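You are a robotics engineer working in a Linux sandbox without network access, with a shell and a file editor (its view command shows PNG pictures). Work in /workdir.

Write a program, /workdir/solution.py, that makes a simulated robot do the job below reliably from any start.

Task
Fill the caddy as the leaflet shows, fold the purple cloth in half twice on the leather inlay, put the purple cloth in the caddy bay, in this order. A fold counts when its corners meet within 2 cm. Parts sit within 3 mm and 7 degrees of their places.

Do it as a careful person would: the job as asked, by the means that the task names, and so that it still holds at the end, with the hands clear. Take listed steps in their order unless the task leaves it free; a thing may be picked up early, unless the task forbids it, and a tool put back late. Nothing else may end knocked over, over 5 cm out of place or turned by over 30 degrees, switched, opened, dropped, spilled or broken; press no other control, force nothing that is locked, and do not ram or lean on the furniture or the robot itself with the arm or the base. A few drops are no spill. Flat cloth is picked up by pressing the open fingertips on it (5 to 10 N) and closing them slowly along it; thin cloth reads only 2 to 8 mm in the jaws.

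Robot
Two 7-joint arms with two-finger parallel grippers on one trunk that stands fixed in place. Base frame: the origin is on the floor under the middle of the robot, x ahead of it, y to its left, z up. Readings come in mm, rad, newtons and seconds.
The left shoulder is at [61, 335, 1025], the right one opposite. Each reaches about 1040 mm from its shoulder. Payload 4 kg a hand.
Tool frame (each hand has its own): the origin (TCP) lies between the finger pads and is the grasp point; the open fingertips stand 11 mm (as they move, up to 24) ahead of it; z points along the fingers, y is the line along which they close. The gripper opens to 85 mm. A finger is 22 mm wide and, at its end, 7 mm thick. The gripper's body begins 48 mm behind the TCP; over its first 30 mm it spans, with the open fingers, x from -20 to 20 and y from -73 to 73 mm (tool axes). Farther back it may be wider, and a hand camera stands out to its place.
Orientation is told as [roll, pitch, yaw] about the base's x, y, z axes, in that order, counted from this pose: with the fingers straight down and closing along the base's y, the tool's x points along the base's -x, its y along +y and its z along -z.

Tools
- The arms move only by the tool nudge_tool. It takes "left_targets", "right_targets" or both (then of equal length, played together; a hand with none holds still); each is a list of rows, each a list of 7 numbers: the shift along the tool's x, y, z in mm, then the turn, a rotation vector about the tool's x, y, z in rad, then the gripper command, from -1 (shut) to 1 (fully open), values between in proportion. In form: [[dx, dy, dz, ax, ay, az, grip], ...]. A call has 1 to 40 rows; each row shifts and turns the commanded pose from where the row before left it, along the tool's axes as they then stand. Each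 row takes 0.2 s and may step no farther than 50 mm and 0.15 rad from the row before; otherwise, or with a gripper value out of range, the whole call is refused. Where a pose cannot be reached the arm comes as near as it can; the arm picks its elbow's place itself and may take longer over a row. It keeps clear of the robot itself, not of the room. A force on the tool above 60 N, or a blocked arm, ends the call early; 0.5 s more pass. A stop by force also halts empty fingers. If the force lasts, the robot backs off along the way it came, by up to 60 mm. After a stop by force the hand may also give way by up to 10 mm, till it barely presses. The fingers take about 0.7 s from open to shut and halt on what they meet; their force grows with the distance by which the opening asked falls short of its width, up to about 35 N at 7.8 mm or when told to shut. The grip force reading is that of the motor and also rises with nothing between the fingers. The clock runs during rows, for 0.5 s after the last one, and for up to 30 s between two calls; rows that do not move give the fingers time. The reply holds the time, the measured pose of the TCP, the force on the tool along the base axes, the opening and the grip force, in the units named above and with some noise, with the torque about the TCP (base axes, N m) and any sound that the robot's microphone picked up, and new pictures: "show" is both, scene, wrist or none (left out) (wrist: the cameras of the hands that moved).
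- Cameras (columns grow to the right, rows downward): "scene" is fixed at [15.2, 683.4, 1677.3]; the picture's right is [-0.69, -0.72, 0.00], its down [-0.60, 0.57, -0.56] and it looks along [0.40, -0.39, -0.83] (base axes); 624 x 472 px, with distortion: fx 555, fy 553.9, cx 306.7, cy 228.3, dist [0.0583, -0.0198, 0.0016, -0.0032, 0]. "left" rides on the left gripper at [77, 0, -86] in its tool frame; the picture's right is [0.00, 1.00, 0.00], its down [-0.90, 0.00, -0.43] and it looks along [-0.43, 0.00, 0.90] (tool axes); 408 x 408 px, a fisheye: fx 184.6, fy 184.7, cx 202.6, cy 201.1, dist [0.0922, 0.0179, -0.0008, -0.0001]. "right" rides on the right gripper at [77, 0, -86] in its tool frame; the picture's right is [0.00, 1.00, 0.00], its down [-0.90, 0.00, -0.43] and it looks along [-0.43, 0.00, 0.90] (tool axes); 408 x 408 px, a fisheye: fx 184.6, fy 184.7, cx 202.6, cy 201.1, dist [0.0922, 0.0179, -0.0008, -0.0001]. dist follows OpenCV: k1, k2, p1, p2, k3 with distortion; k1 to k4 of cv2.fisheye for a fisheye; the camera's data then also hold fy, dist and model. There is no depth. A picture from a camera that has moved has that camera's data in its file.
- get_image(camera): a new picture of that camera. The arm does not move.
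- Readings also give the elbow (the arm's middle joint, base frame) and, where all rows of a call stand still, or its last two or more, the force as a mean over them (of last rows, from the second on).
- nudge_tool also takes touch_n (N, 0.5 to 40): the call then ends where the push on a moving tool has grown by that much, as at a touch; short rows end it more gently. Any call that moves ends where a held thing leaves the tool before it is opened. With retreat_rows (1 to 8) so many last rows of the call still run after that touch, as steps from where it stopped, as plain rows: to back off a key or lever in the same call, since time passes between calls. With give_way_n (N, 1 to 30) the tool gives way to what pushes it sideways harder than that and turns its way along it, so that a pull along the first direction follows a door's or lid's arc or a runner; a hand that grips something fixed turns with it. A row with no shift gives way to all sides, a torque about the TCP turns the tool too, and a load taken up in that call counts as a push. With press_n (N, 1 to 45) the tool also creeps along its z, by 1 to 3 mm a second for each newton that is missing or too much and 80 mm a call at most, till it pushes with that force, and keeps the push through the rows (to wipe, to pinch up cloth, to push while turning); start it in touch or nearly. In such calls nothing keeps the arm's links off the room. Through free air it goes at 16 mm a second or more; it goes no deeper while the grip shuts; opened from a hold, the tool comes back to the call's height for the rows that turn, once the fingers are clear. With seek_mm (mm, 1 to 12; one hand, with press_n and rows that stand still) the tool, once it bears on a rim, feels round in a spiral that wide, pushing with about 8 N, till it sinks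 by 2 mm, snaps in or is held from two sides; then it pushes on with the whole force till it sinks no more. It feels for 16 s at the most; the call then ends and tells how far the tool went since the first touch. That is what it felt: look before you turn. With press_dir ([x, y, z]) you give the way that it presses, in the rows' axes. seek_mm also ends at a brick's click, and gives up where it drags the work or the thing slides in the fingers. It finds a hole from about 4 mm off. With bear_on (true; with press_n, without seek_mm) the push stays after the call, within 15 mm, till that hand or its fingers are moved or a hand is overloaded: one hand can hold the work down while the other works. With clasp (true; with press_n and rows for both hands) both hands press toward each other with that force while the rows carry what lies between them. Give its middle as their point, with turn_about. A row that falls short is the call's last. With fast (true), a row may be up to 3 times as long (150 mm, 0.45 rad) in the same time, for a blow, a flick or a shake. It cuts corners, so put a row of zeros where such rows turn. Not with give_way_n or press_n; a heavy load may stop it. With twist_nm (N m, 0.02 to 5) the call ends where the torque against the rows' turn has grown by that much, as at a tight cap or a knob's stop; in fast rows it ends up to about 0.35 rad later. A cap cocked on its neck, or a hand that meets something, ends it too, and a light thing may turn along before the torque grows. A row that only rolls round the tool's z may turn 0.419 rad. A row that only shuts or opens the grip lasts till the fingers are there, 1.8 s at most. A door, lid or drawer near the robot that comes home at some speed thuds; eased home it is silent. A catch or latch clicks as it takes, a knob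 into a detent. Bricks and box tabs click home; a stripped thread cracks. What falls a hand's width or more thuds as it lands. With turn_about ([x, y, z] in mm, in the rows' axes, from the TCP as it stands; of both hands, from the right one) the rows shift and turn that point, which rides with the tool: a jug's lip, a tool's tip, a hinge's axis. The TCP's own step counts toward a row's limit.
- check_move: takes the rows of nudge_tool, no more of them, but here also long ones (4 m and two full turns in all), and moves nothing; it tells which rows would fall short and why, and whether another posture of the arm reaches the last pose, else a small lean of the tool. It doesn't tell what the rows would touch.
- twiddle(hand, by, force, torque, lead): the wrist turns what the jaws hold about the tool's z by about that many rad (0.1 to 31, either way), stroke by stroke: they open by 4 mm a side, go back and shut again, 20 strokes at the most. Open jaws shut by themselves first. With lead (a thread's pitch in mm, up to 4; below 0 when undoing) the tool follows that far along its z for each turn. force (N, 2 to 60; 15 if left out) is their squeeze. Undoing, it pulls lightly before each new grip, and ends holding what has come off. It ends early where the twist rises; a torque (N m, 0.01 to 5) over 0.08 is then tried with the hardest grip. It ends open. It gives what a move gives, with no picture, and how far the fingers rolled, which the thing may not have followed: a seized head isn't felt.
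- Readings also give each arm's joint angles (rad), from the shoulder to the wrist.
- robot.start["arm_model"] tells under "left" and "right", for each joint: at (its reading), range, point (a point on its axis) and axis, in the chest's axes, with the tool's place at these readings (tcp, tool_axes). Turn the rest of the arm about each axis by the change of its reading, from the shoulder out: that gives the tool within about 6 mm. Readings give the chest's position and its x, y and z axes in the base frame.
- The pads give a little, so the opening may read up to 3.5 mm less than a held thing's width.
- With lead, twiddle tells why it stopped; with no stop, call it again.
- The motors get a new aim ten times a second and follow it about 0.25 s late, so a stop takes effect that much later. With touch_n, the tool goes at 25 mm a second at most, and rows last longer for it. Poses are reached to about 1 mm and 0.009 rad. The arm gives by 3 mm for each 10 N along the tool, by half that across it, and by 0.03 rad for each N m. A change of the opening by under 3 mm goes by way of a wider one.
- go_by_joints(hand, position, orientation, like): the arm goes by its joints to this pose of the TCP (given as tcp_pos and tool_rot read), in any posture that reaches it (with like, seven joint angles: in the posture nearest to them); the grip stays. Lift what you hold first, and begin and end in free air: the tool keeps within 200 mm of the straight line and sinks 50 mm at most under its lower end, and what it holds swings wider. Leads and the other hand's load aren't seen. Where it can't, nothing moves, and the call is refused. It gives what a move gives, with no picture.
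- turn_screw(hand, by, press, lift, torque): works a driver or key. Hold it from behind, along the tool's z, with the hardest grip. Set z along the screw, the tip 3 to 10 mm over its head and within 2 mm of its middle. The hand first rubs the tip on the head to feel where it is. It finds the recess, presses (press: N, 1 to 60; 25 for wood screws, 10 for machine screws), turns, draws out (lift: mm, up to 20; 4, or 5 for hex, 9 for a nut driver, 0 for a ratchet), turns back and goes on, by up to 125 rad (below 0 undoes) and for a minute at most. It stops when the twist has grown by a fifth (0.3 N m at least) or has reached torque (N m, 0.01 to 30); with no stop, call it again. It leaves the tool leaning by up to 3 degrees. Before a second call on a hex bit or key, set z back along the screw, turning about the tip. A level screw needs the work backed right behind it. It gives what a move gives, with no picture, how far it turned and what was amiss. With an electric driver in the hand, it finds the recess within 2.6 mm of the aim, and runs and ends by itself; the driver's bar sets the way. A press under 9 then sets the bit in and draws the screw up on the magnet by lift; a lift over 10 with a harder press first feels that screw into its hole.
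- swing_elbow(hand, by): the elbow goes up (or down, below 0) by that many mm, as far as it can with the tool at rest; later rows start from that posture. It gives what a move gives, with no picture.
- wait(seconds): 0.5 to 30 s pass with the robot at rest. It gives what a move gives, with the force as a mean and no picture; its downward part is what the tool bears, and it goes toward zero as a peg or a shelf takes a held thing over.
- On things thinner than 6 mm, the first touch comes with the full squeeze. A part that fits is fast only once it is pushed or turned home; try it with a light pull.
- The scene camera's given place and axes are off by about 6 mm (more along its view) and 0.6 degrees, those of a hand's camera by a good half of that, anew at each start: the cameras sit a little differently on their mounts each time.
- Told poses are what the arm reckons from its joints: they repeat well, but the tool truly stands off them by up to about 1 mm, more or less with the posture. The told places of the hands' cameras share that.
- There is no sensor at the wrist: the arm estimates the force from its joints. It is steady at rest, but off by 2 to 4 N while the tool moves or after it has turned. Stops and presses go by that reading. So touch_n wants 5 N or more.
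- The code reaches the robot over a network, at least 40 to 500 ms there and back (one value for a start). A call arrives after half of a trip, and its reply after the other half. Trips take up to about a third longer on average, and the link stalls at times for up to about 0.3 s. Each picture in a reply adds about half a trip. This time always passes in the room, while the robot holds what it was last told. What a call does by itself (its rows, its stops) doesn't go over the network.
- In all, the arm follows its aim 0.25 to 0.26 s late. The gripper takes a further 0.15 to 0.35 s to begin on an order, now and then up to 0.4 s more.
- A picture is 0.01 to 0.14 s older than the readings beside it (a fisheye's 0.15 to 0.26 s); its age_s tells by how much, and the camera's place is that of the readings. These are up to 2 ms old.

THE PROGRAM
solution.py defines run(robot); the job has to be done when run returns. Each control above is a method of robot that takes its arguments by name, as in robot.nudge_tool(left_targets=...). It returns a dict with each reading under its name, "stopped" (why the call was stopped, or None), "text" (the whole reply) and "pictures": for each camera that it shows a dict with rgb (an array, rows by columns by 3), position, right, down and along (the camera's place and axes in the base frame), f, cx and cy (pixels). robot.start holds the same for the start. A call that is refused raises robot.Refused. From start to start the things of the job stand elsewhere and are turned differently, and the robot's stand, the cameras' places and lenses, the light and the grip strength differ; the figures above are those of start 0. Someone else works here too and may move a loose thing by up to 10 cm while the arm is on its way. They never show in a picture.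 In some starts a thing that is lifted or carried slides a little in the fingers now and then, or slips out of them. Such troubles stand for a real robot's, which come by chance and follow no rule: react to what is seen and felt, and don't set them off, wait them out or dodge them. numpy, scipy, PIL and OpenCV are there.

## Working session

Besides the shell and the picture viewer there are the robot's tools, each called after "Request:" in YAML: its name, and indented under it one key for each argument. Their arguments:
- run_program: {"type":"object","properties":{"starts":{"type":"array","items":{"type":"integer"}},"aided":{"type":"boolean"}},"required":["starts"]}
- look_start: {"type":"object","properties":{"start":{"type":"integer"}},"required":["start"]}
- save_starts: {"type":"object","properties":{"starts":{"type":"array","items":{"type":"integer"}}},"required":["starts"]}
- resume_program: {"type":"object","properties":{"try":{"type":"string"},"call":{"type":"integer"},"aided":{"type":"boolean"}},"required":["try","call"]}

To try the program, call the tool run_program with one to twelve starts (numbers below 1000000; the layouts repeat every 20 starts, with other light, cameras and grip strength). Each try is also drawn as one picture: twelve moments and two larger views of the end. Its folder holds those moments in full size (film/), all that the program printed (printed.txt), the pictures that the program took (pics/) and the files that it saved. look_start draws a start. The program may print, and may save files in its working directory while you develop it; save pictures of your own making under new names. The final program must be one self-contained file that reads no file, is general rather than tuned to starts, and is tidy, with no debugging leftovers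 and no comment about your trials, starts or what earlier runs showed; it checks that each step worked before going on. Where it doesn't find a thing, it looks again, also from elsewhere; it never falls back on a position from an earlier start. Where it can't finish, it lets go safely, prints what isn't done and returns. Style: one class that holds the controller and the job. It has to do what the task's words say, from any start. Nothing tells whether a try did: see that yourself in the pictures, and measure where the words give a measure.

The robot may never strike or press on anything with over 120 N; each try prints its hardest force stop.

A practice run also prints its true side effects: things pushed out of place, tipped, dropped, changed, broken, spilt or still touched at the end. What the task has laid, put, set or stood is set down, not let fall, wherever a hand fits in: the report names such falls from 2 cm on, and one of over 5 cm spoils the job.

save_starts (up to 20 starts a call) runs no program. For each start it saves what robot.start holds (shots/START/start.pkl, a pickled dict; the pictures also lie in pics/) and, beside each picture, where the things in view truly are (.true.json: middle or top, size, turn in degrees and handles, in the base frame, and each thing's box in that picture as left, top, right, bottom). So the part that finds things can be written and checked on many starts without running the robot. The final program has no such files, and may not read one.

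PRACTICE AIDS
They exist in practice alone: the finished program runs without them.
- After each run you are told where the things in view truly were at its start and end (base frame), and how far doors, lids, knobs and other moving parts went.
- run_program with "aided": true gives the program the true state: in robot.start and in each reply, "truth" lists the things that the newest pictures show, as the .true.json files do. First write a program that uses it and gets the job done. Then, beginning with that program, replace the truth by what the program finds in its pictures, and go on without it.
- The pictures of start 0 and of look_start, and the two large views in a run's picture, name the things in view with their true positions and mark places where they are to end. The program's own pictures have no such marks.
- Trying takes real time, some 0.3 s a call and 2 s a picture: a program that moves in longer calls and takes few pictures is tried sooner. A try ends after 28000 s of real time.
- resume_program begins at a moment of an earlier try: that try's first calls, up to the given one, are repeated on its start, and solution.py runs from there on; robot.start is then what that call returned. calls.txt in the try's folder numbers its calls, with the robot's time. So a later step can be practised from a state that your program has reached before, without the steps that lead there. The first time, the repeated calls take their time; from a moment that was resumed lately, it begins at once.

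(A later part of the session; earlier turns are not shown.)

```bash
cd /workdir && ls src dev && cat src/f_cloth.py
```

```text
dev:
all.py
base.py
base2.py
cam.py
cl.py
cn.sh
dg.sh
e1.py
e10.py
e11.py
e12.py
e13.py
e14.py
e15.py
e16.py
e17.py
e18.py
e19.py
e2.py
e20.py
e21.py
e22.py
e23.py
e3.py
e4.py
e5.py
e6.py
e7.py
e8.py
e9.py
ed.py
h1.py
hs.py
lastpics.py
lib.py
m0.py
m1.py
m10.py
m11.py
m12.py
m13.py
m14.py
m15.py
m16.py
m17.py
m18.py
m19.py
m2.py
m20.py
m21.py
m22.py
m23.py
m24.py
m25.py
m26.py
m27.py
m28.py
m29.py
m3.py
m30.py
m31.py
m32.py
m33.py
m4.py
m5.py
m6.py
m7.py
m8.py
m9.py
nn.sh
p1.py
pick.py
queue.txt
shape.py
sheet.py
show.py
slides.py
strips.py
t1.py
t10.py
t11.py
t12.py
t13.py
t14.py
t15.py
t16.py
t17.py
t18.py
t19.py
t2.py
t20.py
t21.py
t22.py
t23.py
t24.py
t25.py
t26.py
t27.py
t28.py
t29.py
t3.py
t30.py
t31.py
t32.py
t33.py
t34.py
t35.py
t36.py
t37.py
t38.py
t39.py
t4.py
t40.py
t41.py
t42.py
t43.py
t5.py
t6.py
t7.py
t8.py
t9.py
wrap.py

src:
a_head.py
b_geom.py
c_view.py
c_wparts.py
c_xcloth.py
d_ctl.py
e_parts.py
f_cloth.py

    # ------------------------------------------------------------ folding the cloth

    def look_at_cloth(self, near=None, z=TABLE_Z + 3):
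        """Measures the cloth from straight above; without a guess of its place, from high over the inlay first."""
        for _ in range(4):
            middle, height = (self.inlay[:3], 1000) if near is None else (near[:3], 900)
            self.cloth = find_cloth(self.look(camera_over(middle, height, [0, 0, 0])), middle, z)
            near = self.cloth and self.cloth.corners.mean(0)
            if self.cloth and height == 900 and norm((near - middle)[:2]) < 25:
                return self.cloth
        raise Trouble('the cloth is not in sight')

    def grip_poses(self, hand, grip, spots, opening=0.0):
        """A hand's poses while the middle of the pinched line is at the spots [x, y, z, way, roll]."""
        spots = np.atleast_2d(spots)
        points = spots[:, :3] + grip.across * toward(spots[:, 3] + 90)
        outward = grip.camera * np.sign(grip.across)
        headings = spots[:, 3] + 90 * outward
        headings += self.facing(hand, points[0], headings[0]) - headings[0]
        tilts, rolls = np.full(len(spots), -grip.lean * grip.camera), spots[:, 4] * outward
        return tips_at(points, np.c_[headings, tilts, rolls], opening)

    def grip_paths(self, grips, spots):
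        return {hand: self.grip_poses(hand, grip, spots) for hand, grip in grips.items()}

    def lay_spots(self, fold, half, change=(0, 0, 0)):
        """The spots of a fold's path, as near to its start as they can be with all of the cloth on the inlay."""
        path = np.array(fold.path, float)
        start = np.insert(np.add(fold.start, change), 2, TABLE_Z + 1).astype(float)
        covered = placed(start, list(product(path[-1, 0] * np.array([0.2, 1.1]), (-half - 20, half + 20), [0])))
        covered = (covered - self.inlay[:3]) @ yawed(self.inlay[3])
        over = np.clip(covered, 5 - INLAY_SIDE / 2, INLAY_SIDE / 2 - 5) - covered
        start[:2] += (yawed(self.inlay[3]) @ (over.max(0) + over.min(0)))[:2]
        return np.c_[placed(start, path[:, [0, 0, 1]] * [1, 0, 1]), np.full(len(path), start[3]), path[:, 2]]

    def lift_spots(self, pick, lay):
        """The spots from the pinch straight up and over to the start of the path."""
        return np.vstack([pick + [0, 0, 12, 0, 0], np.linspace(np.r_[pick[:2], lay[0, 2], pick[3:]], lay[0], 4)])

    def pinched_line(self, fold, points):
        """The spot halfway between the hands' points, and how far from it they are."""
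        line = (points['left'] - points['right'])[:2]
        way = fold.start[2] + wrap(azimuth(line) - 90 - fold.start[2])
        return np.r_[(points['left'] + points['right'])[:2] / 2, TABLE_Z + 4, way, 0], norm(line) / 2

    def plan_grips(self, fold, half, spots):
        """Each hand's grip for the spots, leaning outward no more than its reach asks."""
        grips = {}
        for hand, side in zip(HANDS, (1, -1)):
            for lean in range(LEAST_LEAN, 36, 5):
                grips[hand] = Grip(side * half, fold.cameras, lean)
                if norm(wrist_of(self.grip_poses(hand, grips[hand], spots)) - self.shoulder[hand]).max() < 690:
                    break
        return grips

    def plan_pinch(self, fold):
        """The spot where the cloth is pinched, and each hand's grip."""
        pick, half = self.pinched_line(fold, pinch_points(self.cloth, fold))
        return pick, self.plan_grips(fold, half, self.lift_spots(pick, self.lay_spots(fold, half)))

    def plan_lay(self, fold, pick, grips):
        """A path for the fold that both arms can follow from where they are."""
        obstacles = self.obstacles(None)
        changes = np.array(list(product((0, -30, 30, 60), (0, -30, 30, -60), (0, -8, 8, -16))))
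        for change in changes[norm(changes * [1, 1, 3]).argsort(kind='stable')]:
            lay = self.lay_spots(fold, abs(grips['left'].across), change)
            paths = self.grip_paths(grips, np.vstack([pick, self.lift_spots(pick, lay)[1:], lay[1:]]))
            if min(hand_clearance(path, 24, obstacles).min() for path in paths.values()) > 5 and self.in_reach(paths):
                return lay
        raise Trouble('the arms cannot lay the cloth down together')

    def rub(self, openings, force):
        """Presses the fingertips on the cloth and slides them slowly to these openings."""
        for _ in range(3):
            counts = {hand: max(1, int(abs(self.opening[hand] - last) / 3.7)) for hand, last in openings.items()}
            rows = np.arange(-5, max(counts.values()) + 1)
            paths = {hand: [np.r_[self.aim[hand], np.interp(row, (0, counts[hand]), (self.opening[hand], last))]
                            for row in rows] for hand, last in openings.items()}
            if self.move(paths, rest=3, press_n=force):
                return
            self.opening.update({hand: self.width(hand) for hand in openings})

    def leave(self, goals, step=20):
        """Takes open hands off the cloth, also where a call ends early because the cloth has left the fingers."""
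        return any(self.move({hand: [goal] for hand, goal in goals.items()}, step=step) for _ in range(3))

    def lift_hands(self, hands, by):
        self.leave({hand: raised(self.aim[hand], by) for hand in hands})

    def withdraw(self):
        """Takes both hands up and apart, and the right one out of the way."""
        apart = 60 * unit((self.aim['left'] - self.aim['right'])[:3] * [1, 1, 0])
        self.move({hand: [np.r_[self.aim[hand][:2] + side * apart[:2], CLEAR_Z + 30, self.aim[hand][3:5], 0]]
                   for hand, side in zip(HANDS, (1, -1))})
        pose = self.aim['right']
        self.go('right', np.r_[min(pose[0], 400), self.inlay[1] - 330, pose[2] + 40, pose[3:]])
        self.ease_arm('right', HOME['right'])

    def hover(self, fold, pick, grips):
        """Brings the hands to a little above their pinches; the right one comes in low, under the left arm."""
        near = self.grip_paths(grips, pick + [0, 0, 45, 0, 0])
        left, right = (np.r_[near[hand][0], fold.opening] for hand in HANDS)
        apart = np.r_[25 * toward(pick[3] + 90), 0, 0, 0, 0]
        self.travel('left', np.r_[(left + apart)[:2], CLEAR_Z, left[3:]])
        self.travel('right', np.r_[min(right[0], 400), self.inlay[1] - 330, CLEAR_Z, right[3:]])
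        self.lift_elbow('right')
        self.go('right', np.r_[(right[:2] + self.aim['right'][:2]) / 2, right[2:]], right - apart)
        if not self.move(near):
            raise Trouble('the hands do not get to the cloth')

    def has_cloth(self, hands, least=0.7, most=np.inf):
        return all(least <= self.width(hand) < most for hand in hands)

    def fingertips(self):
        return {hand: self.pose(hand)[:3] + tip_length(0) * tool_axes(self.pose(hand))[:, 2] for hand in HANDS}

    def cloth_ends(self, pick, bands):
        """For each hand, how far its camera sees the cloth reach behind the pinched line and ahead of it."""
        self.move({hand: [self.aim[hand]] for hand in HANDS}, show='wrist')
        views = View(self.reply, self.mount, self.cast), View(self.reply, np.zeros(7), self.cast, 'right')
        return np.array([seen_ends(view, pick, band) for view, band in zip(views, bands)])

    def pinch(self, fold, pick, grips, strict):
        """Pinches the cloth with both hands; tells whether it sits well in both, and else lets go of it."""
        goals = {hand: self.grip_poses(hand, grip, pick, fold.opening)[0] for hand, grip in grips.items()}
        self.move({hand: [goal] for hand, goal in goals.items()}, step=15, rest=1)
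        self.settle(goals)
        bands = np.array([1, -1]) * (grips['left'].across - 12)
        if strict and fold.flaps:
            error = self.cloth_ends(pick, bands) - [outline_ends(self.cloth, pick, band) for band in bands]
        self.rub(dict.fromkeys(HANDS, 0), 9)
        sound = self.has_cloth(HANDS, most=fold.thickest if strict else 14)
        if sound and strict and fold.flaps:
            sound = self.are_even(self.cloth_ends(pick, bands) - error, fold)
        if not sound:
            self.rub(dict.fromkeys(HANDS, min(fold.opening + 10, FULL_OPENING)), 4)
            self.lift_hands(HANDS, 50)
            if fold.flaps:
                self.draw_flat(fold, pick, bands[0])
        return sound

    def are_even(self, flaps, fold):
        return abs(flaps - fold.flaps).max() < FLAP_LEEWAY

    def draw_flat(self, fold, pick, half):
        """Drags the cloth a little by one half, toward where there is room, which draws the ridges out of it."""
        way = toward(pick[3]) * (1 if pick[0] < self.inlay[0] - 15 else -1)
        spots = pick + np.array([[*(ahead * way + up * UP), 0, 0] for ahead, up in ((70, 35), (70, 0), (120, 0))])
        paths = self.grip_paths(self.plan_grips(fold, half, spots), spots)
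        self.move({hand: [np.r_[path[0], 0]] for hand, path in paths.items()}, step=25, rest=2)
        self.move({hand: [path[1]] for hand, path in paths.items()}, step=15)
        self.move({hand: path[[1, 1, 1, 1, 1, 2]] for hand, path in paths.items()}, step=6, press_n=6)
        self.lift_hands(HANDS, 50)

    def lay(self, fold, grips, lay):
        """Lifts the pinched cloth, lays it down double and lets go."""
        pick, half = self.pinched_line(fold, self.fingertips())
        grips = {hand: grip._replace(across=np.sign(grip.across) * (half - 0.5)) for hand, grip in grips.items()}
        for spots, rest in ((self.lift_spots(pick, lay), 2), (lay[1:], 0)):
            if not self.move(self.grip_paths(grips, spots), step=15, rest=rest) or not self.has_cloth(HANDS, 0.3):
                raise Trouble('the cloth was not laid down')
        self.set_jaws(HANDS, 24)
        for ahead, up, roll in fold.way_out:
            spot = lay[-1] + [*(ahead * toward(lay[-1, 3]) + up * UP), 0, roll]
            self.leave({hand: poses[0] for hand, poses in self.grip_paths(grips, spot).items()}, step=12)

    def check_size(self, size, way):
        if abs(cloth_size(self.cloth, cloth_axis(self.cloth, way)) - size).max() > 30:
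            raise Trouble('the cloth does not lie folded in half')

    def fold_cloth(self, fold):
        for attempt, shift in enumerate(PINCH_SHIFTS):
            pick, grips = self.plan_pinch(fold._replace(shift=fold.shift + shift))
            self.hover(fold, pick, grips)
            lay = self.plan_lay(fold, pick, grips)
            strict = attempt < len(PINCH_SHIFTS) - 2
            if not has_moved(self.cloth, self.look()) and self.pinch(fold, pick, grips, strict):
                break
            self.withdraw()
            self.look_at_cloth(pick)
        else:
            raise Trouble('the fingers do not get hold of the cloth')
        self.lay(fold, grips, lay)
        self.withdraw()
        self.look_at_cloth(0.75 * lay[-1] + 0.25 * lay[0])
        self.check_size(fold.size, lay[-1, 3])

    # ------------------------------------------------------------ the cloth into the bay

    def lies_in_bay(self):
        border = (self.cloth.border - self.caddy[:3]) @ yawed(self.caddy[3])
        return (abs(border[:, :2] - BAY_MIDDLE) < BAY_SIZE / 2).all()

    def pinch_middle(self, ahead, aside, opening=80, force=9):
        """Pinches the folded cloth near its middle; tells whether the jaws have shut on all of its layers."""
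        way = cloth_axis(self.cloth, FOLDS[-1].start[2])
        point = placed(np.r_[self.cloth.corners.mean(0)[:2], TABLE_Z + 8, way], [ahead, aside, 0])
        goal = tips_at(point, [way, 0, 0], opening)
        self.travel('left', np.r_[raised(goal, 60), opening])
        if has_moved(self.cloth, self.look()):
            return False
        self.go('left', goal, step=15, rest=1)
        self.settle({'left': goal})
        self.rub({'left': 0}, force)
        for roll in (35, -35, 35):
            if self.width('left') > 7:
                self.tip_ridge(np.r_[point[:2], TABLE_Z + 4], way, roll)
        if self.has_cloth(['left'], most=7):
            return True
        self.spread_out()
        return False

    def tip_ridge(self, point, way, roll):
        """Tips over a flat top of the gathered ridge, which holds the jaws apart, and shuts them again."""
        self.move({'left': [np.r_[tips_at(point, [way, 0, 0], 16), 16]]}, step=5, rest=3)
        self.move({'left': [tips_at(point, [way, 0, roll], 16)]}, step=8, rest=1)
        self.set_jaws(['left'], 0, rest=5)
        self.move({'left': [tips_at(point, [way, 0, 0])]}, step=8)

    def spread_out(self):
        """Lets go of the cloth so that the opening fingers smooth the pinch out of it."""
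        self.rub({'left': 80}, 5)
        self.lift_hands(['left'], 100)

    def carry_cloth(self, ahead, aside):
        heading = self.aim['left'][3]
        heading += wrap(self.caddy[3] - heading, 90)
        bay = np.r_[placed(self.caddy, [*BAY_MIDDLE, -HOLE_DEPTH]), heading]
        path = tips_at(placed(bay, np.add(LANDING, [ahead, aside, 0])), [heading, 0, 0])
        self.lift_hands(['left'], 130)
        self.go('left', path[0], step=20, rest=2)
        self.go('left', *path[1:], step=11)
        self.spread_out()

    def stow_cloth(self):
        self.find_holes(self.look(camera_over(placed(self.caddy, [20, 0, 0]), CLEAR_Z + 30, [0, 15, 0])))
        for ahead, aside in CARRY_GRIPS:
            if self.pinch_middle(ahead, aside):
                self.carry_cloth(ahead, aside)
            self.look_at_cloth(self.aim['left'], TABLE_Z + 6)
            if self.lies_in_bay():
                return self.check_size(FOLDS[-1].size, 0)
        raise Trouble('the cloth is not in the bay')

    # ------------------------------------------------------------ the whole job

    def let_go(self):
        """Sets down what the hands still hold and takes them up."""
        holding = [hand for hand in HANDS if self.opening[hand] == 0]
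        if holding:
            self.move({hand: [raised(self.aim[hand], TABLE_Z + 25 - self.aim[hand][2])] for hand in holding},
                      step=10, touch_n=6)
            self.set_jaws(holding, min(FULL_OPENING, 25 + max(map(self.width, holding))))
        self.move({hand: [raised(self.aim[hand], max(0, CLEAR_Z + 30 - self.aim[hand][2]))] for hand in HANDS}, step=25)

    def work(self):
        steps = [('find the inlay and the caddy', self.survey), ('fill the caddy', self.fill_caddy),
                 ('find the cloth', self.look_at_cloth), ('fold the cloth once', lambda: self.fold_cloth(FOLDS[0])),
                 ('fold it again', lambda: self.fold_cloth(FOLDS[1])), ('put it in the bay', self.stow_cloth)]
        try:
            while steps:
                steps[0][1]()
                del steps[0]
            print('The caddy is filled and the folded cloth lies in its bay.')
        except (Trouble, self.robot.Refused) as trouble:
            print(f"Stopped: {trouble}. Not done: {'; '.join(name for name, _ in steps)}.")
        self.let_go()


def run(robot):
    CaddyJob(robot).work()
```

```bash
cd /workdir && cat dev/m33.py dev/wrap.py dev/dg.sh mk.sh; cat src/a_head.py src/c_xcloth.py
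```

```text
def main(j):
    global FOLDS
    skew,=variant()
    FOLDS=(FOLDS[0],FOLDS[1]._replace(skew=skew))
    spy('are_even',lambda j,o,f,fold:say('    flaps',f.round().astype(int).tolist(),o))
    spy('look_at_cloth',lambda j,o,*a:say('    top',int(T['purple cloth']['top_z']-740),T['purple cloth']['lies_open']))
    watch(); j.work()

# ======== development wrapper
import pickle, traceback, inspect
np.set_printoptions(suppress=True, precision=1, linewidth=250)
NOTES=open('notes.txt','w'); LOG=[]; T={}; JOB=[None]; SNAP={}; STATE=None; N0=0
def freeze(j):
    d={k:v for k,v in j.__dict__.items() if k not in('robot','reply','leaflet_points')}
    d['seen']={PARTS.index(p):tuple(v) for p,v in j.seen.items()}; d['waiting']=[PARTS.index(p) for p in j.waiting]
    d['held']=j.held and (PARTS.index(j.held.part),*j.held[1:])
    d['cloth']=j.cloth and tuple(j.cloth)
    return pickle.dumps(d)
def thaw(j,b):
    import base64
    d=pickle.loads(base64.b64decode(b)); d.pop('leaflet_points',None)
    d['seen']={PARTS[i]:Sighting(*v) for i,v in d.get('seen',{}).items()}; d['waiting']=[PARTS[i] for i in d.get('waiting',[])]
    d['held']=d.get('held') and Hold(PARTS[d['held'][0]],*d['held'][1:])
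    d['cloth']=d.get('cloth') and Outline(*d['cloth'])
    j.__dict__.update(d)
    if j.leaflet is not None: j.leaflet_points=leaflet_points(j.leaflet)
    for h in HANDS: j.aim[h]=j.pose(h)
def say(*a): print(*a, file=NOTES, flush=True)
def tfoot(n): return np.array(T[n]['centre'][:2]+[T[n]['foot_top_z'][0]],float)
class Spy:
    def __init__(s,r): s.r=r; s.start=r.start; s.Refused=r.Refused; s.n=0; s.far=0; s.farn=0; s.was=set(); s.note(r.start,'start')
    def note(s,rep,name):
        j=JOB[0]; held=j.held.part.name if j and j.held else None
        for t in rep.get('truth',[]):
            o=T.get(t['name'])
            if o and 'centre' in t and t['name']!=held and t['name'] not in s.was and 'cloth' not in t['name'] and norm(np.array(t['centre'])-o['centre'])>3: say('   MOVED',s.n,rep['t'],t['name'],o['centre'],t['centre'],o.get('yaw'),t.get('yaw'),'tilt',t.get('tilt'),'tcp',rep['left_tcp_pos'])
            T[t['name']]=t
            if t['name']!=held: s.was.discard(t['name'])
        if held: s.was.add(held)
        if rep.get('pictures') and name!='start':
            st=[f.function for f in inspect.stack()[2:7]]
            r={k:v for k,v in rep.items() if k!='truth'}; r['T']=dict(T); r['n']=s.n; r['held']=held
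            LOG.append(('/'.join(x for x in st if x not in('look','f','<listcomp>','g'))[:40],r))
    def __getattr__(s,name):
        def f(**k):
            j=JOB[0]
            if j: SNAP[s.n]=freeze(j)
            s.n+=1
            rep=getattr(s.r,name)(**k)
            if name!='check_move':
                if (rep['stopped'] and 'touch_n' not in k) or ('out of reach' in rep['text'] and name!='swing_elbow'): say('   STOP',s.n,rep['t'],name,(rep['stopped'] or rep['text'][-300:])[:200],rep['left_tcp_pos'])
                if name=='go_by_joints': say('   joints',k['hand'],s.n,rep[k['hand']+'_joint angles'])
                for l in rep['text'].split('\n'):
                    if 'sound' in l or 'heard' in l: say('   SOUND',s.n,l[:150])
                s.note(rep,name)
                if j and j.inlay is not None and rep['left_elbow'][1]-j.inlay[1]>s.far: s.far=rep['left_elbow'][1]-j.inlay[1]; s.farn=s.n
            return rep
        return f
def spy(name,after):
    old=getattr(CaddyJob,name)
    def g(self,*a,**k):
        try: out=old(self,*a,**k)
        except Trouble as e: say('   TROUBLE in',name,self.robot.n,e); raise
        try: after(self,out,*a,**k)
        except Exception as e: say('   (spy',name,repr(e),')')
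        return out
    setattr(CaddyJob,name,g)
def _scan(j,o,**k): say('scan',j.robot.n,' '.join('%s %.2f%s e%.0f'%(p.name[:3],s.score,'L'*int(s.axis[2]<.5),norm((middle_of(p,s)-T[p.name]['centre'])[:2]) if p.name in T else -1) for p,s in j.seen.items()))
def _grasp(j,o,p):
    s=j.seen[p]; say(p.name[:6],j.robot.n,'t%.0f'%j.reply['t'],'score %.2f %.1f'%(s.score,s.contrast),'err',(middle_of(p,s)-T[p.name]['centre']) if p.name in T else '','pose',j.aim['left'][3:5],'hold',np.array(j.held[1:]),'w',j.width('left'),'q',np.array(j.reply['left_joint angles'])[[2,4,5,6]])
spy('scan',_scan); spy('grasp',_grasp)
spy('survey',lambda j,o:say('survey',j.robot.n,j.inlay,j.leaflet,j.caddy,np.round(j.mount*[1,1,1,10,10,10,100],1)))
spy('insert',lambda j,o:say('      in',o,j.robot.n,j.aim['left'][3:5],j.caddy))
spy('set_down',lambda j,o:say('      set down',j.robot.n,j.aim['left']))
spy('find_holes',lambda j,o,v:say('   find_holes',j.robot.n,j.caddy))
def run(robot):
    j=JOB[0]=CaddyJob(Spy(robot))
    if STATE:
        import base64
        j.which=int(np.argmin([norm(pickle.loads(base64.b64decode(b))['aim']['left'][:3]-robot.start['left_tcp_pos']) for b,n in STATE])); w=j.which
        thaw(j,STATE[w][0]); j.robot.n=STATE[w][1]; j.which=w
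    try: main(j)
    except Exception: say(traceback.format_exc()); print(traceback.format_exc()[-100:])
    say('end',j.robot.n,j.reply['t'],'elbow',j.robot.far,j.robot.farn)
    st={k:v for k,v in j.__dict__.items() if k not in('robot','reply','seen','waiting','held','cloth')}
    SNAP[j.robot.n]=freeze(j); pickle.dump(SNAP,open('snap.pkl','wb')); pickle.dump(st,open('state.pkl','wb')); pickle.dump(LOG,open('log.pkl','wb'))

def tcorners(): return np.array(T['purple cloth']['own_corners'])
def spread(C): return max(norm(a-b) for a in C for b in C)
def pairs(C): return np.array([norm(C[i]-C[k]) for i in range(4) for k in range(i)])
def ftips(j): return {h:(j.pose(h)[:3]+tip_length(0)*tool_axes(j.pose(h))[:,2]) for h in HANDS}
def cstate(j):
    C=tcorners(); o=j.cloth
    if norm(C[0]-C[3])>150 and norm(C[0]-C[1])>150: return 'flat %s'%C.mean(0)[:2]
    if norm(C[0]-C[1])>150:
        D=C@yawed(azimuth(C[0]+C[3]-C[1]-C[2])-90); return 'strip top-bottom L %s R %s len %.0f at %s'%((D[3]-D[0]).round().astype(int),(D[2]-D[1]).round().astype(int),norm(C[3]-C[2]),C.mean(0)[:2].round())
    C=C[np.argsort([1,2,3,0])] if 0 else C[[3,0,1,2]]
    D=(C-C.mean(0))@yawed(cloth_axis(o,-95)); return 'SPREAD %.0f (c3 c0 c1 c2) along %s across %s z %s'%(spread(C),D[:,0].round().astype(int),D[:,1].round().astype(int),(C[:,2]-740).astype(int))
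spy('look_at_cloth',lambda j,o,*a:say('cloth',j.robot.n,'size',cloth_size(o,cloth_axis(o,0)).round().astype(int),cstate(j)))
spy('plan_lay',lambda j,o,*a:say('  lay',j.robot.n,o[0,[0,1,3]],'lean',[g.lean for g in a[2].values()],'half %.0f'%a[2]['left'].across))
RUB0=CaddyJob.rub
def _rub(j,o,op,f):
    if f>6 and len(op)==2: pk(j,'pinched')
    elif f>6: say('  rub',j.robot.n,'w',[j.width(h) for h in op])
spy('rub',_rub)
def _pm(j,o,ahead,aside,*a,**k):
    way=cloth_axis(j.cloth,-95); B=(j.cloth.border-j.cloth.corners.mean(0))@yawed(way)-[ahead,aside,0]; y=B[abs(B[:,0])<12,1]
    say('  pinch_middle',o,ahead,aside,a,'edges %.1f %.1f'%(y[y>0].mean(),y[y<0].mean()))
spy('pinch_middle',_pm)
def peek(j,tag,m,way,hands=('left',)):
    j.move({h:[j.aim[h]] for h in hands},show='wrist'); C=tcorners()
    say('  ',tag,'w',[j.width(h) for h in hands],((C-np.r_[m[:2],740])@yawed(way)).round().astype(int).tolist(),'spread %.0f'%spread(C))
def pk(j,tag,hands=HANDS):
    j.move({h:[j.aim[h]] for h in hands},show='wrist'); C=tcorners(); t=ftips(j)
    way=azimuth(t['left']-t['right'])-90; D=(C-t['right'])@yawed(way)
    say('  pk',tag,j.robot.n,'w',j.width('left'),j.width('right'),'along',D[:,0].round().astype(int),'across',D[:,1].round().astype(int),'d %.0f'%norm(t['left']-t['right']),'tz %.1f %.1f'%(t['left'][2]-740,t['right'][2]-740))

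spy('tip_ridge',lambda j,o,*a:say('  tip_ridge',j.robot.n,a[2],'w',j.width('left')))
HM0=has_moved
def has_moved(c,v):
    o=HM0(c,v)
    if o: say('  has_moved!',JOB[0].robot.n,c.corners.mean(0),tcorners().mean(0))
    return o
def layout():
    c=T['purple cloth']['centre'][:2]; return int(np.argmin([norm(np.subtract(c,x)) for x in LAYOUTS]))
LAYOUTS=[[504.0, 230.0], [422.0, 228.0], [503.0, 75.0], [521.0, 229.0], [546.0, 206.0], [580.0, 127.0], [472.0, 251.0], [583.0, 235.0], [422.0, 228.0], [394.0, 142.0], [580.0, 118.0], [494.0, 92.0], [434.0, 97.0], [572.0, 129.0], [583.0, 237.0], [571.0, 279.0], [465.0, 148.0], [622.0, 128.0], [566.0, 131.0], [427.0, 141.0]]
def index(j): return int(np.argmin(norm(np.array(PRINTS)-j.robot.start['pictures']['scene']['position'])))
def quick(j):
    j.survey()
    for _ in range(4):
        j.seen={p:Sighting(tfoot(p.name),UP,1.0,0.0) for p in j.waiting}
        try:
            for p in [p for p in j.waiting if tfoot(p.name)[1]-j.inlay[1]>-200]: j.stow(p)
            break
        except Trouble: j.recover(); j.look([450,0,1060,0,25,0])
    j.look_at_cloth()
def hp(j,tag,hands=('right',)):
    j.move({h:[j.aim[h]] for h in hands},show='wrist'); C=tcorners()[[3,0,1,2]]; t=ftips(j)
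    way=azimuth(t['left']-t['right'])-90; D=(C-t['right'])@yawed(way)
    say('   ',tag,j.robot.n,'w',j.width('left'),j.width('right'),'al',D[:,0].round().astype(int),'ac',D[:,1].round().astype(int),'z',(C[:,2]-740).astype(int))
def cp(j,tag):
    j.move({'left':[j.aim['left']]},show='wrist'); C=tcorners()[[3,0,1,2]]; D=(C-ftips(j)['left'])@yawed(j.aim['left'][3])
    say('   ',tag,j.robot.n,'w',j.width('left'),'al',D[:,0].round().astype(int),'ac',D[:,1].round().astype(int),'z',D[:,2].round().astype(int))
PRINTS= [[297.7, -591.6, 1414.7], [155.2, 216.2, 1815.6], [42.5, -885.1, 1531.8], [189.6, -529.1, 1478.9], [161.8, -795.9, 1706.2], [245.5, -443.6, 1585.2], [38.9, -776.4, 1689.5], [46.1, -22.3, 1760.1], [180.7, -496.2, 1515.9], [246.9, -530.3, 1491.7], [-64.0, -1052.0, 1962.7], [-141.8, -1073.3, 1901.2]]
def watch():
    hc=CaddyJob.has_cloth; so=CaddyJob.spread_out; lh=CaddyJob.lift_hands
    def has_cloth(j,hands,least=0.7,most=np.inf):
        if least==0.3: hp(j,'hang' if j.aim['left'][2]>820 else 'laid',HANDS)
        return hc(j,hands,least,most)
    def spread_out(j):
        if j.opening['left']==0: cp(j,'cdown')
        so(j)
    def lift_hands(j,hands,by):
        if by==130: cp(j,'c0')
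        lh(j,hands,by)
    CaddyJob.has_cloth=has_cloth; CaddyJob.spread_out=spread_out; CaddyJob.lift_hands=lift_hands
def variant():
    import fcntl
    with open('/workdir/dev/queue.txt','r+') as f:
        fcntl.flock(f,fcntl.LOCK_EX); L=f.read().strip().split('\n'); f.seek(0); f.truncate(); f.write('\n'.join(L[1:]+L[:1])+'\n')
    say('VARIANT',L[0]); return eval(L[0].split(' ',1)[1])
#!/bin/bash
# digest of the cloth notes of a run number, in variant order
for R in $(for R in /workdir/runs/$1_*; do echo "$(grep -m1 VARIANT $R/notes.txt | awk '{print $2}') $R"; done | sort -n | awk '{print $NF}'); do echo "== ${R##*start} $(grep -m1 VARIANT $R/notes.txt | cut -c9-)"; grep -E "${2:-TROUBLE|STOP|SOUND|^cloth|^    [a-z]|pk |tip_r|Error|spy}" $R/notes.txt | grep -vE "held thing left|flat|^      " | sed -E 's/\(c3 c0 c1 c2\) //; s/ +/ /g; s/\[ /[/g; s/top-bottom //; s/ len .*//; s/along/al/; s/across/ac/' | cut -c1-130; done
#!/bin/bash
# mk.sh [devmain [run call]...]
cd /workdir; if [ -n "$1" ]; then cat src/[a-z]_*.py dev/wrap.py dev/$1.py > solution.py; else cat src/[a-z]_*.py > solution.py; fi
if [ -n "$2" ]; then shift; python - "$@" >> solution.py <<'P'
import sys,pickle,base64,os
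a=sys.argv[1:]; S=[]
for r,n in zip(a[::2],a[1::2]):
    S.append((base64.b64encode(pickle.load(open('runs/'+r+'/snap.pkl','rb'))[int(n)]),int(n)))
print('\nSTATE=%r'%S)
P
fi
python -c "import ast;ast.parse(open('solution.py').read())"; python -m pyflakes solution.py 2>/dev/null | head
"""Fills the silver care caddy, folds the cloth twice and puts it in the caddy's bay.

Lengths are in mm and angles in degrees. A pose is [x, y, z, heading, tilt, roll]: the TCP, the way
that the hand camera stands out, how far the camera is raised, and the roll about the heading.
"""
from collections import namedtuple
from contextlib import suppress
from functools import cached_property
from itertools import product
from types import SimpleNamespace

import cv2
import numpy as np
from scipy.optimize import least_squares, minimize
from scipy.spatial.transform import Rotation

HANDS = ('left', 'right')
UP = np.array([0.0, 0.0, 1.0])
CORNERS = np.array([(-1.0, -1, 0), (1, -1, 0), (1, 1, 0), (-1, 1, 0)])

# Robot
UPPER_ARM, FOREARM, HAND_LENGTH, FULL_OPENING = 421.0, 314.0, 309.5, 85.0
EASY_JOINTS = [-0.3, 0.5, -0.6, 1.6, 0.3, 1.15, -0.5]
HOME = {'left': np.array([430.0, 330, 1060, 0, 10, 0]), 'right': np.array([400.0, -520, 1060, 0, 10, 0])}
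FINGERS_DOWN = np.diag([1.0, -1.0, -1.0])
CAMERA_PLACE = np.array([77.0, 0.0, -87.0])
CAMERA_TURN = Rotation.from_euler('xyz', [-25.47, 0, 90], degrees=True).as_matrix()

# Things of the job
TABLE_Z, CLEAR_Z = 740.0, 870.0  # with its TCP at CLEAR_Z a hand passes over every part
WORK_MIDDLE, WORK_HALF = np.array([520.0, 150.0, TABLE_Z]), np.array([340.0, 560.0])
INLAY_SIDE, CLOTH_SIDE = 370.0, 250.0
SIDE_ROOM = 480.0  # the left wrist goes no farther than this to the left of the inlay's middle
LEAFLET_WIDTH, LEAFLET_HEIGHT, LEAFLET_LEAN = 420.0, 265.0, 135.0
CADDY_SIZE, CADDY_HEIGHT, HOLE_DEPTH = np.array([312.0, 194.0]), 27.5, 23.0
BAY_MIDDLE, BAY_SIZE = np.array([-56.5, 0.0]), np.array([182.0, 187.0])

# Each colour ranges from a pale tone to a deep one: redness, blueness and lightness, as in View.tone_of.
# Glossy black takes its hue from what it mirrors.
COLOURS = {
    'white': ((0.0, 0.0, 0.5), (0.1, -0.12, -0.3)), 'black': ((0.05, -0.08, -0.7), (0.1, -0.16, -1.7)),
    'green': ((-0.17, -0.32, -0.4), (-0.45, -0.58, -1.3)), 'blue': ((-0.12, 0.24, -0.4), (-0.3, 0.48, -1.2)),
    'ochre': ((0.25, -0.58, -0.35), (0.3, -1.15, -0.95)), 'yellow': ((0.1, -0.44, 0.25), (0.24, -0.68, -0.55)),
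    'brown': ((0.24, -0.3, -0.3), (0.3, -0.45, -1.3)), 'orange': ((0.45, -0.38, -0.4), (0.68, -0.95, -1.0)),
    'red': ((0.56, -0.14, -0.7), (1.05, -0.45, -1.35)), 'glossy': ((0.2, -0.1, -1.25), (0.2, -0.1, -1.7)),
    'brass': ((0.42, -0.4, -0.4), (0.25, -0.9, -0.6))}
TONE_SPREADS = np.array([(0.2, 0.3, 0.2) if name == 'glossy' else (0.08, 0.1, 0.25) for name in COLOURS], np.float32)
LEAST_STANDING_OUT = np.float32([0.25 * (name == 'white') for name in COLOURS])  # white blends with the tray
ROOM_HUE = np.array([0.2, -0.25])  # redness and blueness of the whole workplace, without a colour cast
CLOTH_GLOW = (0.05, 0.38, 0.0)  # what the cloth adds to the tone of a side that is lit from it

# A part is a stack of cylinders (from, to, radius, colour); its hole is (x, y, radius) on the caddy.
# The parts are listed as the leaflet has them: first the three large ones, then the four small ones.
Part = namedtuple('Part', 'name width height grip_at hole bands')
PARTS = (
    Part('silver dip jar', 48, 50, 46, (123.8, 59.5, 24.2), ((0, 37, 23.7, 'white'), (37, 48.5, 23.7, 'blue'))),
    Part('rinse bottle', 32, 74, 52, (125.8, -61.5, 16.3),
         ((0, 58, 15.7, 'green'), (58, 60, 13.7, 'green'), (60, 74, 8.75, 'black'))),
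    Part('polish bottle', 38, 80, 58, (125.8, -3.0, 19.3),
         ((0, 64, 18.5, 'blue'), (64, 66.5, 14.8, 'blue'), (66.5, 79, 11.75, 'white'))),
    Part('rouge stick', 27, 58, 50, (66.1, 65.4, 13.85), ((0, 41, 13, 'red'), (41, 57, 13.1, 'yellow'))),
    Part('wax stick', 19, 60, 50, (66.1, -26.8, 9.9), ((0, 46, 9.2, 'orange'), (46, 59, 9.1, 'black'))),
    Part('swab tube', 23, 64, 52, (66.1, 17.8, 11.85), ((0, 51, 11.1, 'ochre'), (51, 63, 11.1, 'white'))),
    Part('dusting brush', 19, 72, 60, (66.1, -68.5, 7.8),
         ((0, 38, 6.75, 'glossy'), (38, 51, 7.6, 'brass'), (51, 58, 7.6, 'brown'), (58, 69.5, 8.6, 'brown'))),
)
LABEL_DEPTH = 22.0  # a label may cover so much of the upper end of a part's body

# In a fold both hands pinch the cloth on its middle line, lift it until it hangs double and lay it down along
# a path of (ahead, up, roll). The roll lets the layers leave the fingers with little bend, so that they end level.
# start: where both arms lay it easily, and what is ahead; the left hand is on the left of that way.
# cameras: 1 for outward. shift and skew: of the pinched line from the middle line.
# opening: of the fingers as they come down; only a wide one gathers a lower layer too. thickest: of a sound pinch.
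# open_sides: whether each hand is at a side without a crease. insets: how far in from the edge each comes down.
# flaps: how much of a single layer a sound pinch leaves free on each side.
# size: of the folded cloth, along the way and across it. way_out: how the open fingers leave the path's end.
Fold = namedtuple('Fold', 'start cameras shift skew opening thickest open_sides insets flaps size path way_out')
FOLDS = (
    Fold((340, 200, 0), -1, -0.5, -0.6, 44, 5.5, (1, 1), (8, 9), 106, (CLOTH_SIDE / 2, CLOTH_SIDE),
         ((0, 125, 0), (0, 122, 0), (10, 115, 0), (60, 92, 0), (100, 65, 0), (135, 32, 0), (160, 12, 0), (170, 5, 0)),
         ((0, 25, 0), (0, 70, 0))),
    Fold((445, 290, -95), 1, 1, -1.3, 80, 14, (0, 1), (12, 13), None, (CLOTH_SIDE / 2, CLOTH_SIDE / 2),
         ((0, 111, 15), (0, 101, 15), (16, 89, 20), (58, 74, 35), (95, 52, 50), (120, 26, 50), (140, 11, 50),
          (153, 5, 50)), ((25, 25, -5), (40, 70, -14))),
)
LEAST_LEAN, FLAP_LEEWAY = 10, 7.6
PINCH_SHIFTS = (0, 1, 0, 2, -1, 1, 0, 1)  # one for each attempt
# The folded cloth hangs from a pinch near its middle. It lands trailing its corners, so that none tucks under.
CARRY_GRIPS = ((10, 12), (10, 8), (10, 15), (10, 5), (10, 12), (10, 8))  # ahead and aside from the cloth's middle
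LANDING = ((-16, -58, 125), (-16, -58, 85), (-16, -54, 62), (8, 4, 18), (8, 0, 11))
Grip = namedtuple('Grip', 'across camera lean')  # a hand's place on the middle line, and how it stands there
Sighting = namedtuple('Sighting', 'foot axis score contrast')
Outline = namedtuple('Outline', 'corners border')  # the cloth from above; its corners go anticlockwise
# How the left hand holds a part when that is upright: its tilt, and its TCP from the part's foot.
Hold = namedtuple('Hold', 'part tilt ahead up')


class Trouble(Exception):
    """A step did not work out."""


# ---------------------------------------------------------------- the cloth

def find_cloth(view, middle, z):
    """The outline of the largest purple patch at the height z, or None without one."""
    grid = level_grid(np.r_[middle[:2], z], 320, 1.0)
    purple = (np.nan_to_num(seen_at([view], 'purple', grid)) > 0.5).astype(np.uint8)
    patches, _ = cv2.findContours(cv2.morphologyEx(purple, cv2.MORPH_OPEN, np.ones((3, 3))),
                                  cv2.RETR_EXTERNAL, cv2.CHAIN_APPROX_NONE)
    patch = max(patches, key=cv2.contourArea, default=None)
    if patch is None or cv2.contourArea(patch) < 2500:
        return None
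    border = grid[patch[:, 0, 1], patch[:, 0, 0]]
    yaw = cv2.minAreaRect(border[:, :2].astype(np.float32))[2]
    outward = border @ yawed(yaw) @ CORNERS.T
    weights = np.exp((outward - outward.max(0)) / 1.5)
    return Outline((weights / weights.sum(0)).T @ border, border)


def cloth_axis(cloth, near):
    """The direction of the cloth's sides that is nearest to an azimuth."""
    sides = cloth.corners - np.roll(cloth.corners, 1, 0)
    direction = azimuth((norm(sides)[:, None] ** 2 * toward(4 * azimuth(sides))).sum(0)) / 4
    return near + wrap(direction - near, 90)


def cloth_size(cloth, direction):
    """Its extent along a direction and across it."""
    return np.ptp(cloth.border @ yawed(direction), axis=0)[:2]


def pinch_points(cloth, fold):
    """Each hand's point on the line that halves the cloth's open sides at a right angle."""
    corners = cloth.corners[(cloth.corners @ toward(cloth_axis(cloth, fold.start[2]) - 90)).argsort()]
    sides = np.array([pair[(pair @ toward(fold.start[2])).argsort()] for pair in (corners[:2], corners[2:])])
    back, front = np.average(sides, 0, fold.open_sides)
    axes = yawed(azimuth(front - back) + fold.skew)
    middle = (front + back) / 2 + fold.shift * axes[:, 0]
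    border = (cloth.border - middle) @ axes
    across = border[abs(border[:, 0]) < 22, 1]
    edges = {side: across[side * across > side * across.mean()].mean() for side in (1, -1)}
    return {hand: middle + (edges[side] - side * inset) * axes[:, 1]
            for hand, side, inset in zip(HANDS, (1, -1), fold.insets)}


def has_moved(cloth, view):
    """Whether the outline fits the picture no better where it is than a little way off."""
    shifts = np.vstack([np.zeros(3), 12 * toward(np.arange(0, 360, 45)), 20 * toward(np.arange(0, 360, 30))])
    border = cloth.border[::4] + shifts[:, None]
    outward = 5 * unit(cloth.border[::4] - cloth.corners.mean(0))
    edge = seen_at([view], 'purple', border - outward) - seen_at([view], 'purple', border + outward)
    fits = np.nansum(edge * (norm(border - view.place) < 300), 1)
    return fits[0] < fits[1:].max() + 5


def seen_ends(view, pick, across):
    """How far the cloth is seen to reach behind the pinched line and ahead of it, in a band across that line."""
    ahead = np.arange(-150.0, 151)
    band = np.array([placed(pick, np.outer(ahead, [1, 0, 0]) + [0, across + aside, -2]) for aside in (-4, 0, 4)])
    blueness = np.nan_to_num(seen_at([view], 'blueness', band), nan=-0.3).mean(0)
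    rise = np.convolve(blueness, [1, 1, 1, 0, -1, -1, -1], 'same') * (abs(abs(ahead) - 105) < 40)
    return -ahead[(rise * (ahead < 0)).argmax()], ahead[(rise * (ahead > 0)).argmin()]


def outline_ends(cloth, pick, across):
    """The same for a measured outline."""
    border = (cloth.border - pick[:3]) @ yawed(pick[3])
    ahead = border[abs(border[:, 1] - across) < 4, 0]
    return -ahead.min() - 0.5, ahead.max() - 0.5
```

```bash
cd /workdir && for r in 090 091 092 093 094 095; do echo "#### $r"; ./dev/dg.sh $r '^cloth' | cut -c1-120; done | head -230
```

```text
#### 090
== 273 80,15,10,9
#### 091
== 273 80,12,0,9
#### 092
== 273 80,9,10,5.5
#### 093
== 281 0 14,-3
cloth 200 size [129 259] strip L [14 -1 0] R [4 1 -1]
cloth 225 size [138 131] SPREAD 23 al [-4 3 3 -2] ac [1 -13 2 10] z [2 4 1 1]
cloth 245 size [129 131] SPREAD 16 al [-7 0 8 -1] ac [1 -1 -5 4] z [6 10 6 6]
== 286 0 14,-3
cloth 198 size [131 258] strip L [21 2 0] R [3 2 -1]
cloth 225 size [133 132] SPREAD 23 al [-5 1 5 0] ac [9 -13 -3 6] z [2 3 1 2]
cloth 240 size [130 126] SPREAD 27 al [-8 -5 8 4] ac [7 6 -15 2] z [6 10 6 7]
== 291 0 14,-3
cloth 199 size [130 254] strip L [12 -2 -1] R [4 0 0]
cloth 225 size [130 128] SPREAD 15 al [-3 -2 5 0] ac [2 -8 -1 7] z [2 4 1 2]
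cloth 247 size [107 132] SPREAD 14 al [-4 -5 8 1] ac [-2 2 -2 3] z [6 8 6 6]
cloth 253 size [115 130] SPREAD 26 al [-3 -12 11 4] ac [-3 8 -3 -2] z [6 8 6 6]
cloth 259 size [121 131] SPREAD 35 al [-4 -16 14 6] ac [-3 13 -6 -3] z [6 8 6 7]
== 298 0 14,-3
cloth 205 size [129 257] strip L [11 0 -1] R [1 1 -1]
cloth 229 size [134 248] strip L [10 -1 -1] R [4 0 -1]
cloth 256 size [131 129] SPREAD 12 al [-2 -3 4 0] ac [0 -6 4 2] z [3 4 1 2]
cloth 278 size [123 133] SPREAD 15 al [-4 -6 6 4] ac [-1 6 -1 -4] z [7 9 6 7]
== 280 1 14,-0.5
cloth 226 size [128 258] strip L [3 -7 -1] R [8 -6 0]
cloth 255 size [125 133] SPREAD 19 al [-1 -2 9 -6] ac [5 -6 -5 5] z [2 3 1 1]
cloth 274 size [128 126] SPREAD 25 al [-1 -2 10 -6] ac [4 -2 -10 9] z [6 7 6 6]
== 287 1 14,-0.5
cloth 205 size [129 257] strip L [19 1 0] R [0 2 -1]
cloth 232 size [131 130] SPREAD 15 al [-4 -2 4 2] ac [7 -8 -2 4] z [2 4 1 2]
cloth 250 size [122 129] SPREAD 9 al [-5 -3 5 3] ac [1 0 -1 0] z [6 9 6 6]
== 294 1 14,-0.5
cloth 205 size [129 255] strip L [10 -2 -1] R [2 -1 0]
cloth 232 size [132 130] SPREAD 17 al [-1 -2 7 -4] ac [-1 -9 1 8] z [1 3 1 1]
cloth 250 size [124 130] SPREAD 10 al [1 -4 5 -1] ac [-5 4 0 1] z [6 9 6 6]
== 299 1 14,-0.5
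cloth 204 size [128 254] strip L [11 -2 -1] R [2 -1 0]
cloth 233 size [137 134] SPREAD 18 al [-2 -3 8 -4] ac [7 0 -8 0] z [3 4 1 2]
cloth 261 size [133 133] SPREAD 15 al [-3 -1 7 -4] ac [4 1 -6 1] z [2 4 1 1]
cloth 277 size [117 134] SPREAD 33 al [-8 -6 23 -8] ac [3 2 -6 1] z [7 7 6 6]
cloth 283 size [126 135] SPREAD 34 al [-9 -9 25 -7] ac [3 2 -3 -2] z [7 8 6 6]
== 290 2 14,2
cloth 196 size [130 258] strip L [12 -5 -1] R [11 -6 0]
cloth 222 size [147 136] SPREAD 43 al [3 2 5 -10] ac [-7 -17 0 24] z [1 1 1 1]
cloth 244 size [125 128] SPREAD 44 al [-2 -2 13 -10] ac [-2 -11 -12 24] z [6 9 6 6]
== 295 2 14,2
cloth 206 size [130 257] strip L [10 -3 -1] R [2 -2 0]
cloth 234 size [140 130] SPREAD 21 al [-1 0 3 -2] ac [-2 -12 4 9] z [1 3 1 1]
cloth 258 size [138 128] SPREAD 20 al [-3 2 3 -2] ac [-1 -12 5 8] z [1 4 1 1]
cloth 280 size [104 134] SPREAD 14 al [-3 -1 5 -1] ac [1 -8 4 3] z [7 9 5 6]
cloth 286 size [111 135] SPREAD 20 al [-4 1 5 -2] ac [2 -13 6 5] z [7 9 6 6]
cloth 292 size [117 133] SPREAD 20 al [-4 1 4 -1] ac [2 -13 6 5] z [7 10 6 6]
cloth 308 size [115 132] SPREAD 14 al [-3 -1 3 1] ac [1 -7 6 0] z [7 10 6 7]
cloth 314 size [124 129] SPREAD 14 al [-4 -4 5 3] ac [2 -6 4 0] z [7 9 6 7]
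== 296 2 14,2
cloth 223 size [130 259] strip L [24 -4 0] R [12 -3 0]
cloth 248 size [126 132] SPREAD 28 al [-2 -4 11 -4] ac [11 3 -15 0] z [2 3 1 1]
cloth 268 size [123 129] SPREAD 26 al [-1 -1 5 -2] ac [12 4 -13 -3] z [8 9 6 7]
== 297 2 14,2
cloth 203 size [130 257] strip L [14 -6 -1] R [13 -6 0]
cloth 230 size [138 131] SPREAD 31 al [-3 0 9 -6] ac [0 -14 -2 16] z [1 1 1 1]
cloth 256 size [123 128] SPREAD 18 al [-4 -7 11 0] ac [4 -8 -5 9] z [6 8 6 6]
#### 094
== 613 0 0,3,24,10
cloth 117 size [130 260] strip L [5 -3 -1] R [7 -2 0]
cloth 142 size [129 130] SPREAD 14 al [-2 -2 7 -3] ac [1 -6 -3 7] z [2 3 1 1]
cloth 160 size [118 127] SPREAD 18 al [3 -5 7 -5] ac [-3 1 -5 8] z [6 9 6 6]
== 606 1 2,None,24,10
cloth 196 size [129 253] strip L [11 -1 -1] R [0 1 -3]
== 611 2 0,6,0,-10
cloth 94 size [128 257] strip L [8 -2 -1] R [4 -2 0]
cloth 117 size [130 128] SPREAD 15 al [-2 -2 6 -2] ac [-2 -7 0 8] z [2 4 1 2]
cloth 135 size [122 134] SPREAD 30 al [-5 -7 15 -4] ac [-1 8 -12 5] z [6 13 6 6]
== 604 3 2,3,24,-10
cloth 190 size [128 256] strip L [8 -5 -1] R [9 -3 0]
== 603 4 0,0,24,10
cloth 188 size [139 252] strip L [5 11 -1] R [-24 -2 -1]
== 607 5 2,6,24,10
cloth 158 size [129 256] strip L [10 -3 -1] R [6 -1 -1]
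== 602 6 0,3,0,-10
cloth 113 size [130 256] strip L [8 0 -1] R [1 1 -1]
cloth 138 size [130 130] SPREAD 13 al [-5 -3 6 3] ac [3 -7 1 3] z [2 4 1 1]
cloth 161 size [126 130] SPREAD 12 al [-4 -3 4 4] ac [2 -7 3 2] z [7 8 6 7]
== 609 7 2,None,24,-10
cloth 188 size [129 249] strip L [25 6 0] R [1 7 -1]
cloth 213 size [129 135] SPREAD 19 al [-6 1 4 1] ac [6 -11 -1 6] z [2 3 1 1]
cloth 235 size [121 129] SPREAD 20 al [-7 -2 11 -1] ac [4 -6 -5 7] z [6 8 6 6]
== 605 8 0,6,36,10
cloth 144 size [128 254] strip L [10 -6 -1] R [11 -8 -1]
cloth 170 size [133 140] SPREAD 30 al [6 3 6 -14] ac [2 -6 -9 13] z [2 3 1 1]
cloth 194 size [139 142] SPREAD 58 al [6 1 11 -19] ac [6 0 -28 22] z [9 12 14 6]
== 610 9 2,0,36,10
cloth 182 size [129 257] strip L [8 -3 -1] R [6 -2 0]
cloth 208 size [141 128] SPREAD 26 al [0 0 3 -2] ac [-4 -14 6 12] z [1 1 1 1]
cloth 226 size [134 126] SPREAD 24 al [-2 3 2 -3] ac [-3 -11 3 11] z [6 8 6 7]
== 601 10 0,3,12,-25
cloth 92 size [139 257] strip L [10 12 -1] R [-26 12 -1]
cloth 119 size [152 129] SPREAD 56 al [-4 15 -5 -5] ac [-6 -23 29 0] z [1 2 1 1]
cloth 137 size [141 129] SPREAD 38 al [-4 10 -2 -4] ac [-5 -15 21 -2] z [6 7 6 6]
== 600 11 2,3,12,-25
#### 095
== 221 
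== 227 
== 270 
== 273 
== 301 
== 332 
== 386 
== 603 
== 606 
== 609 
```

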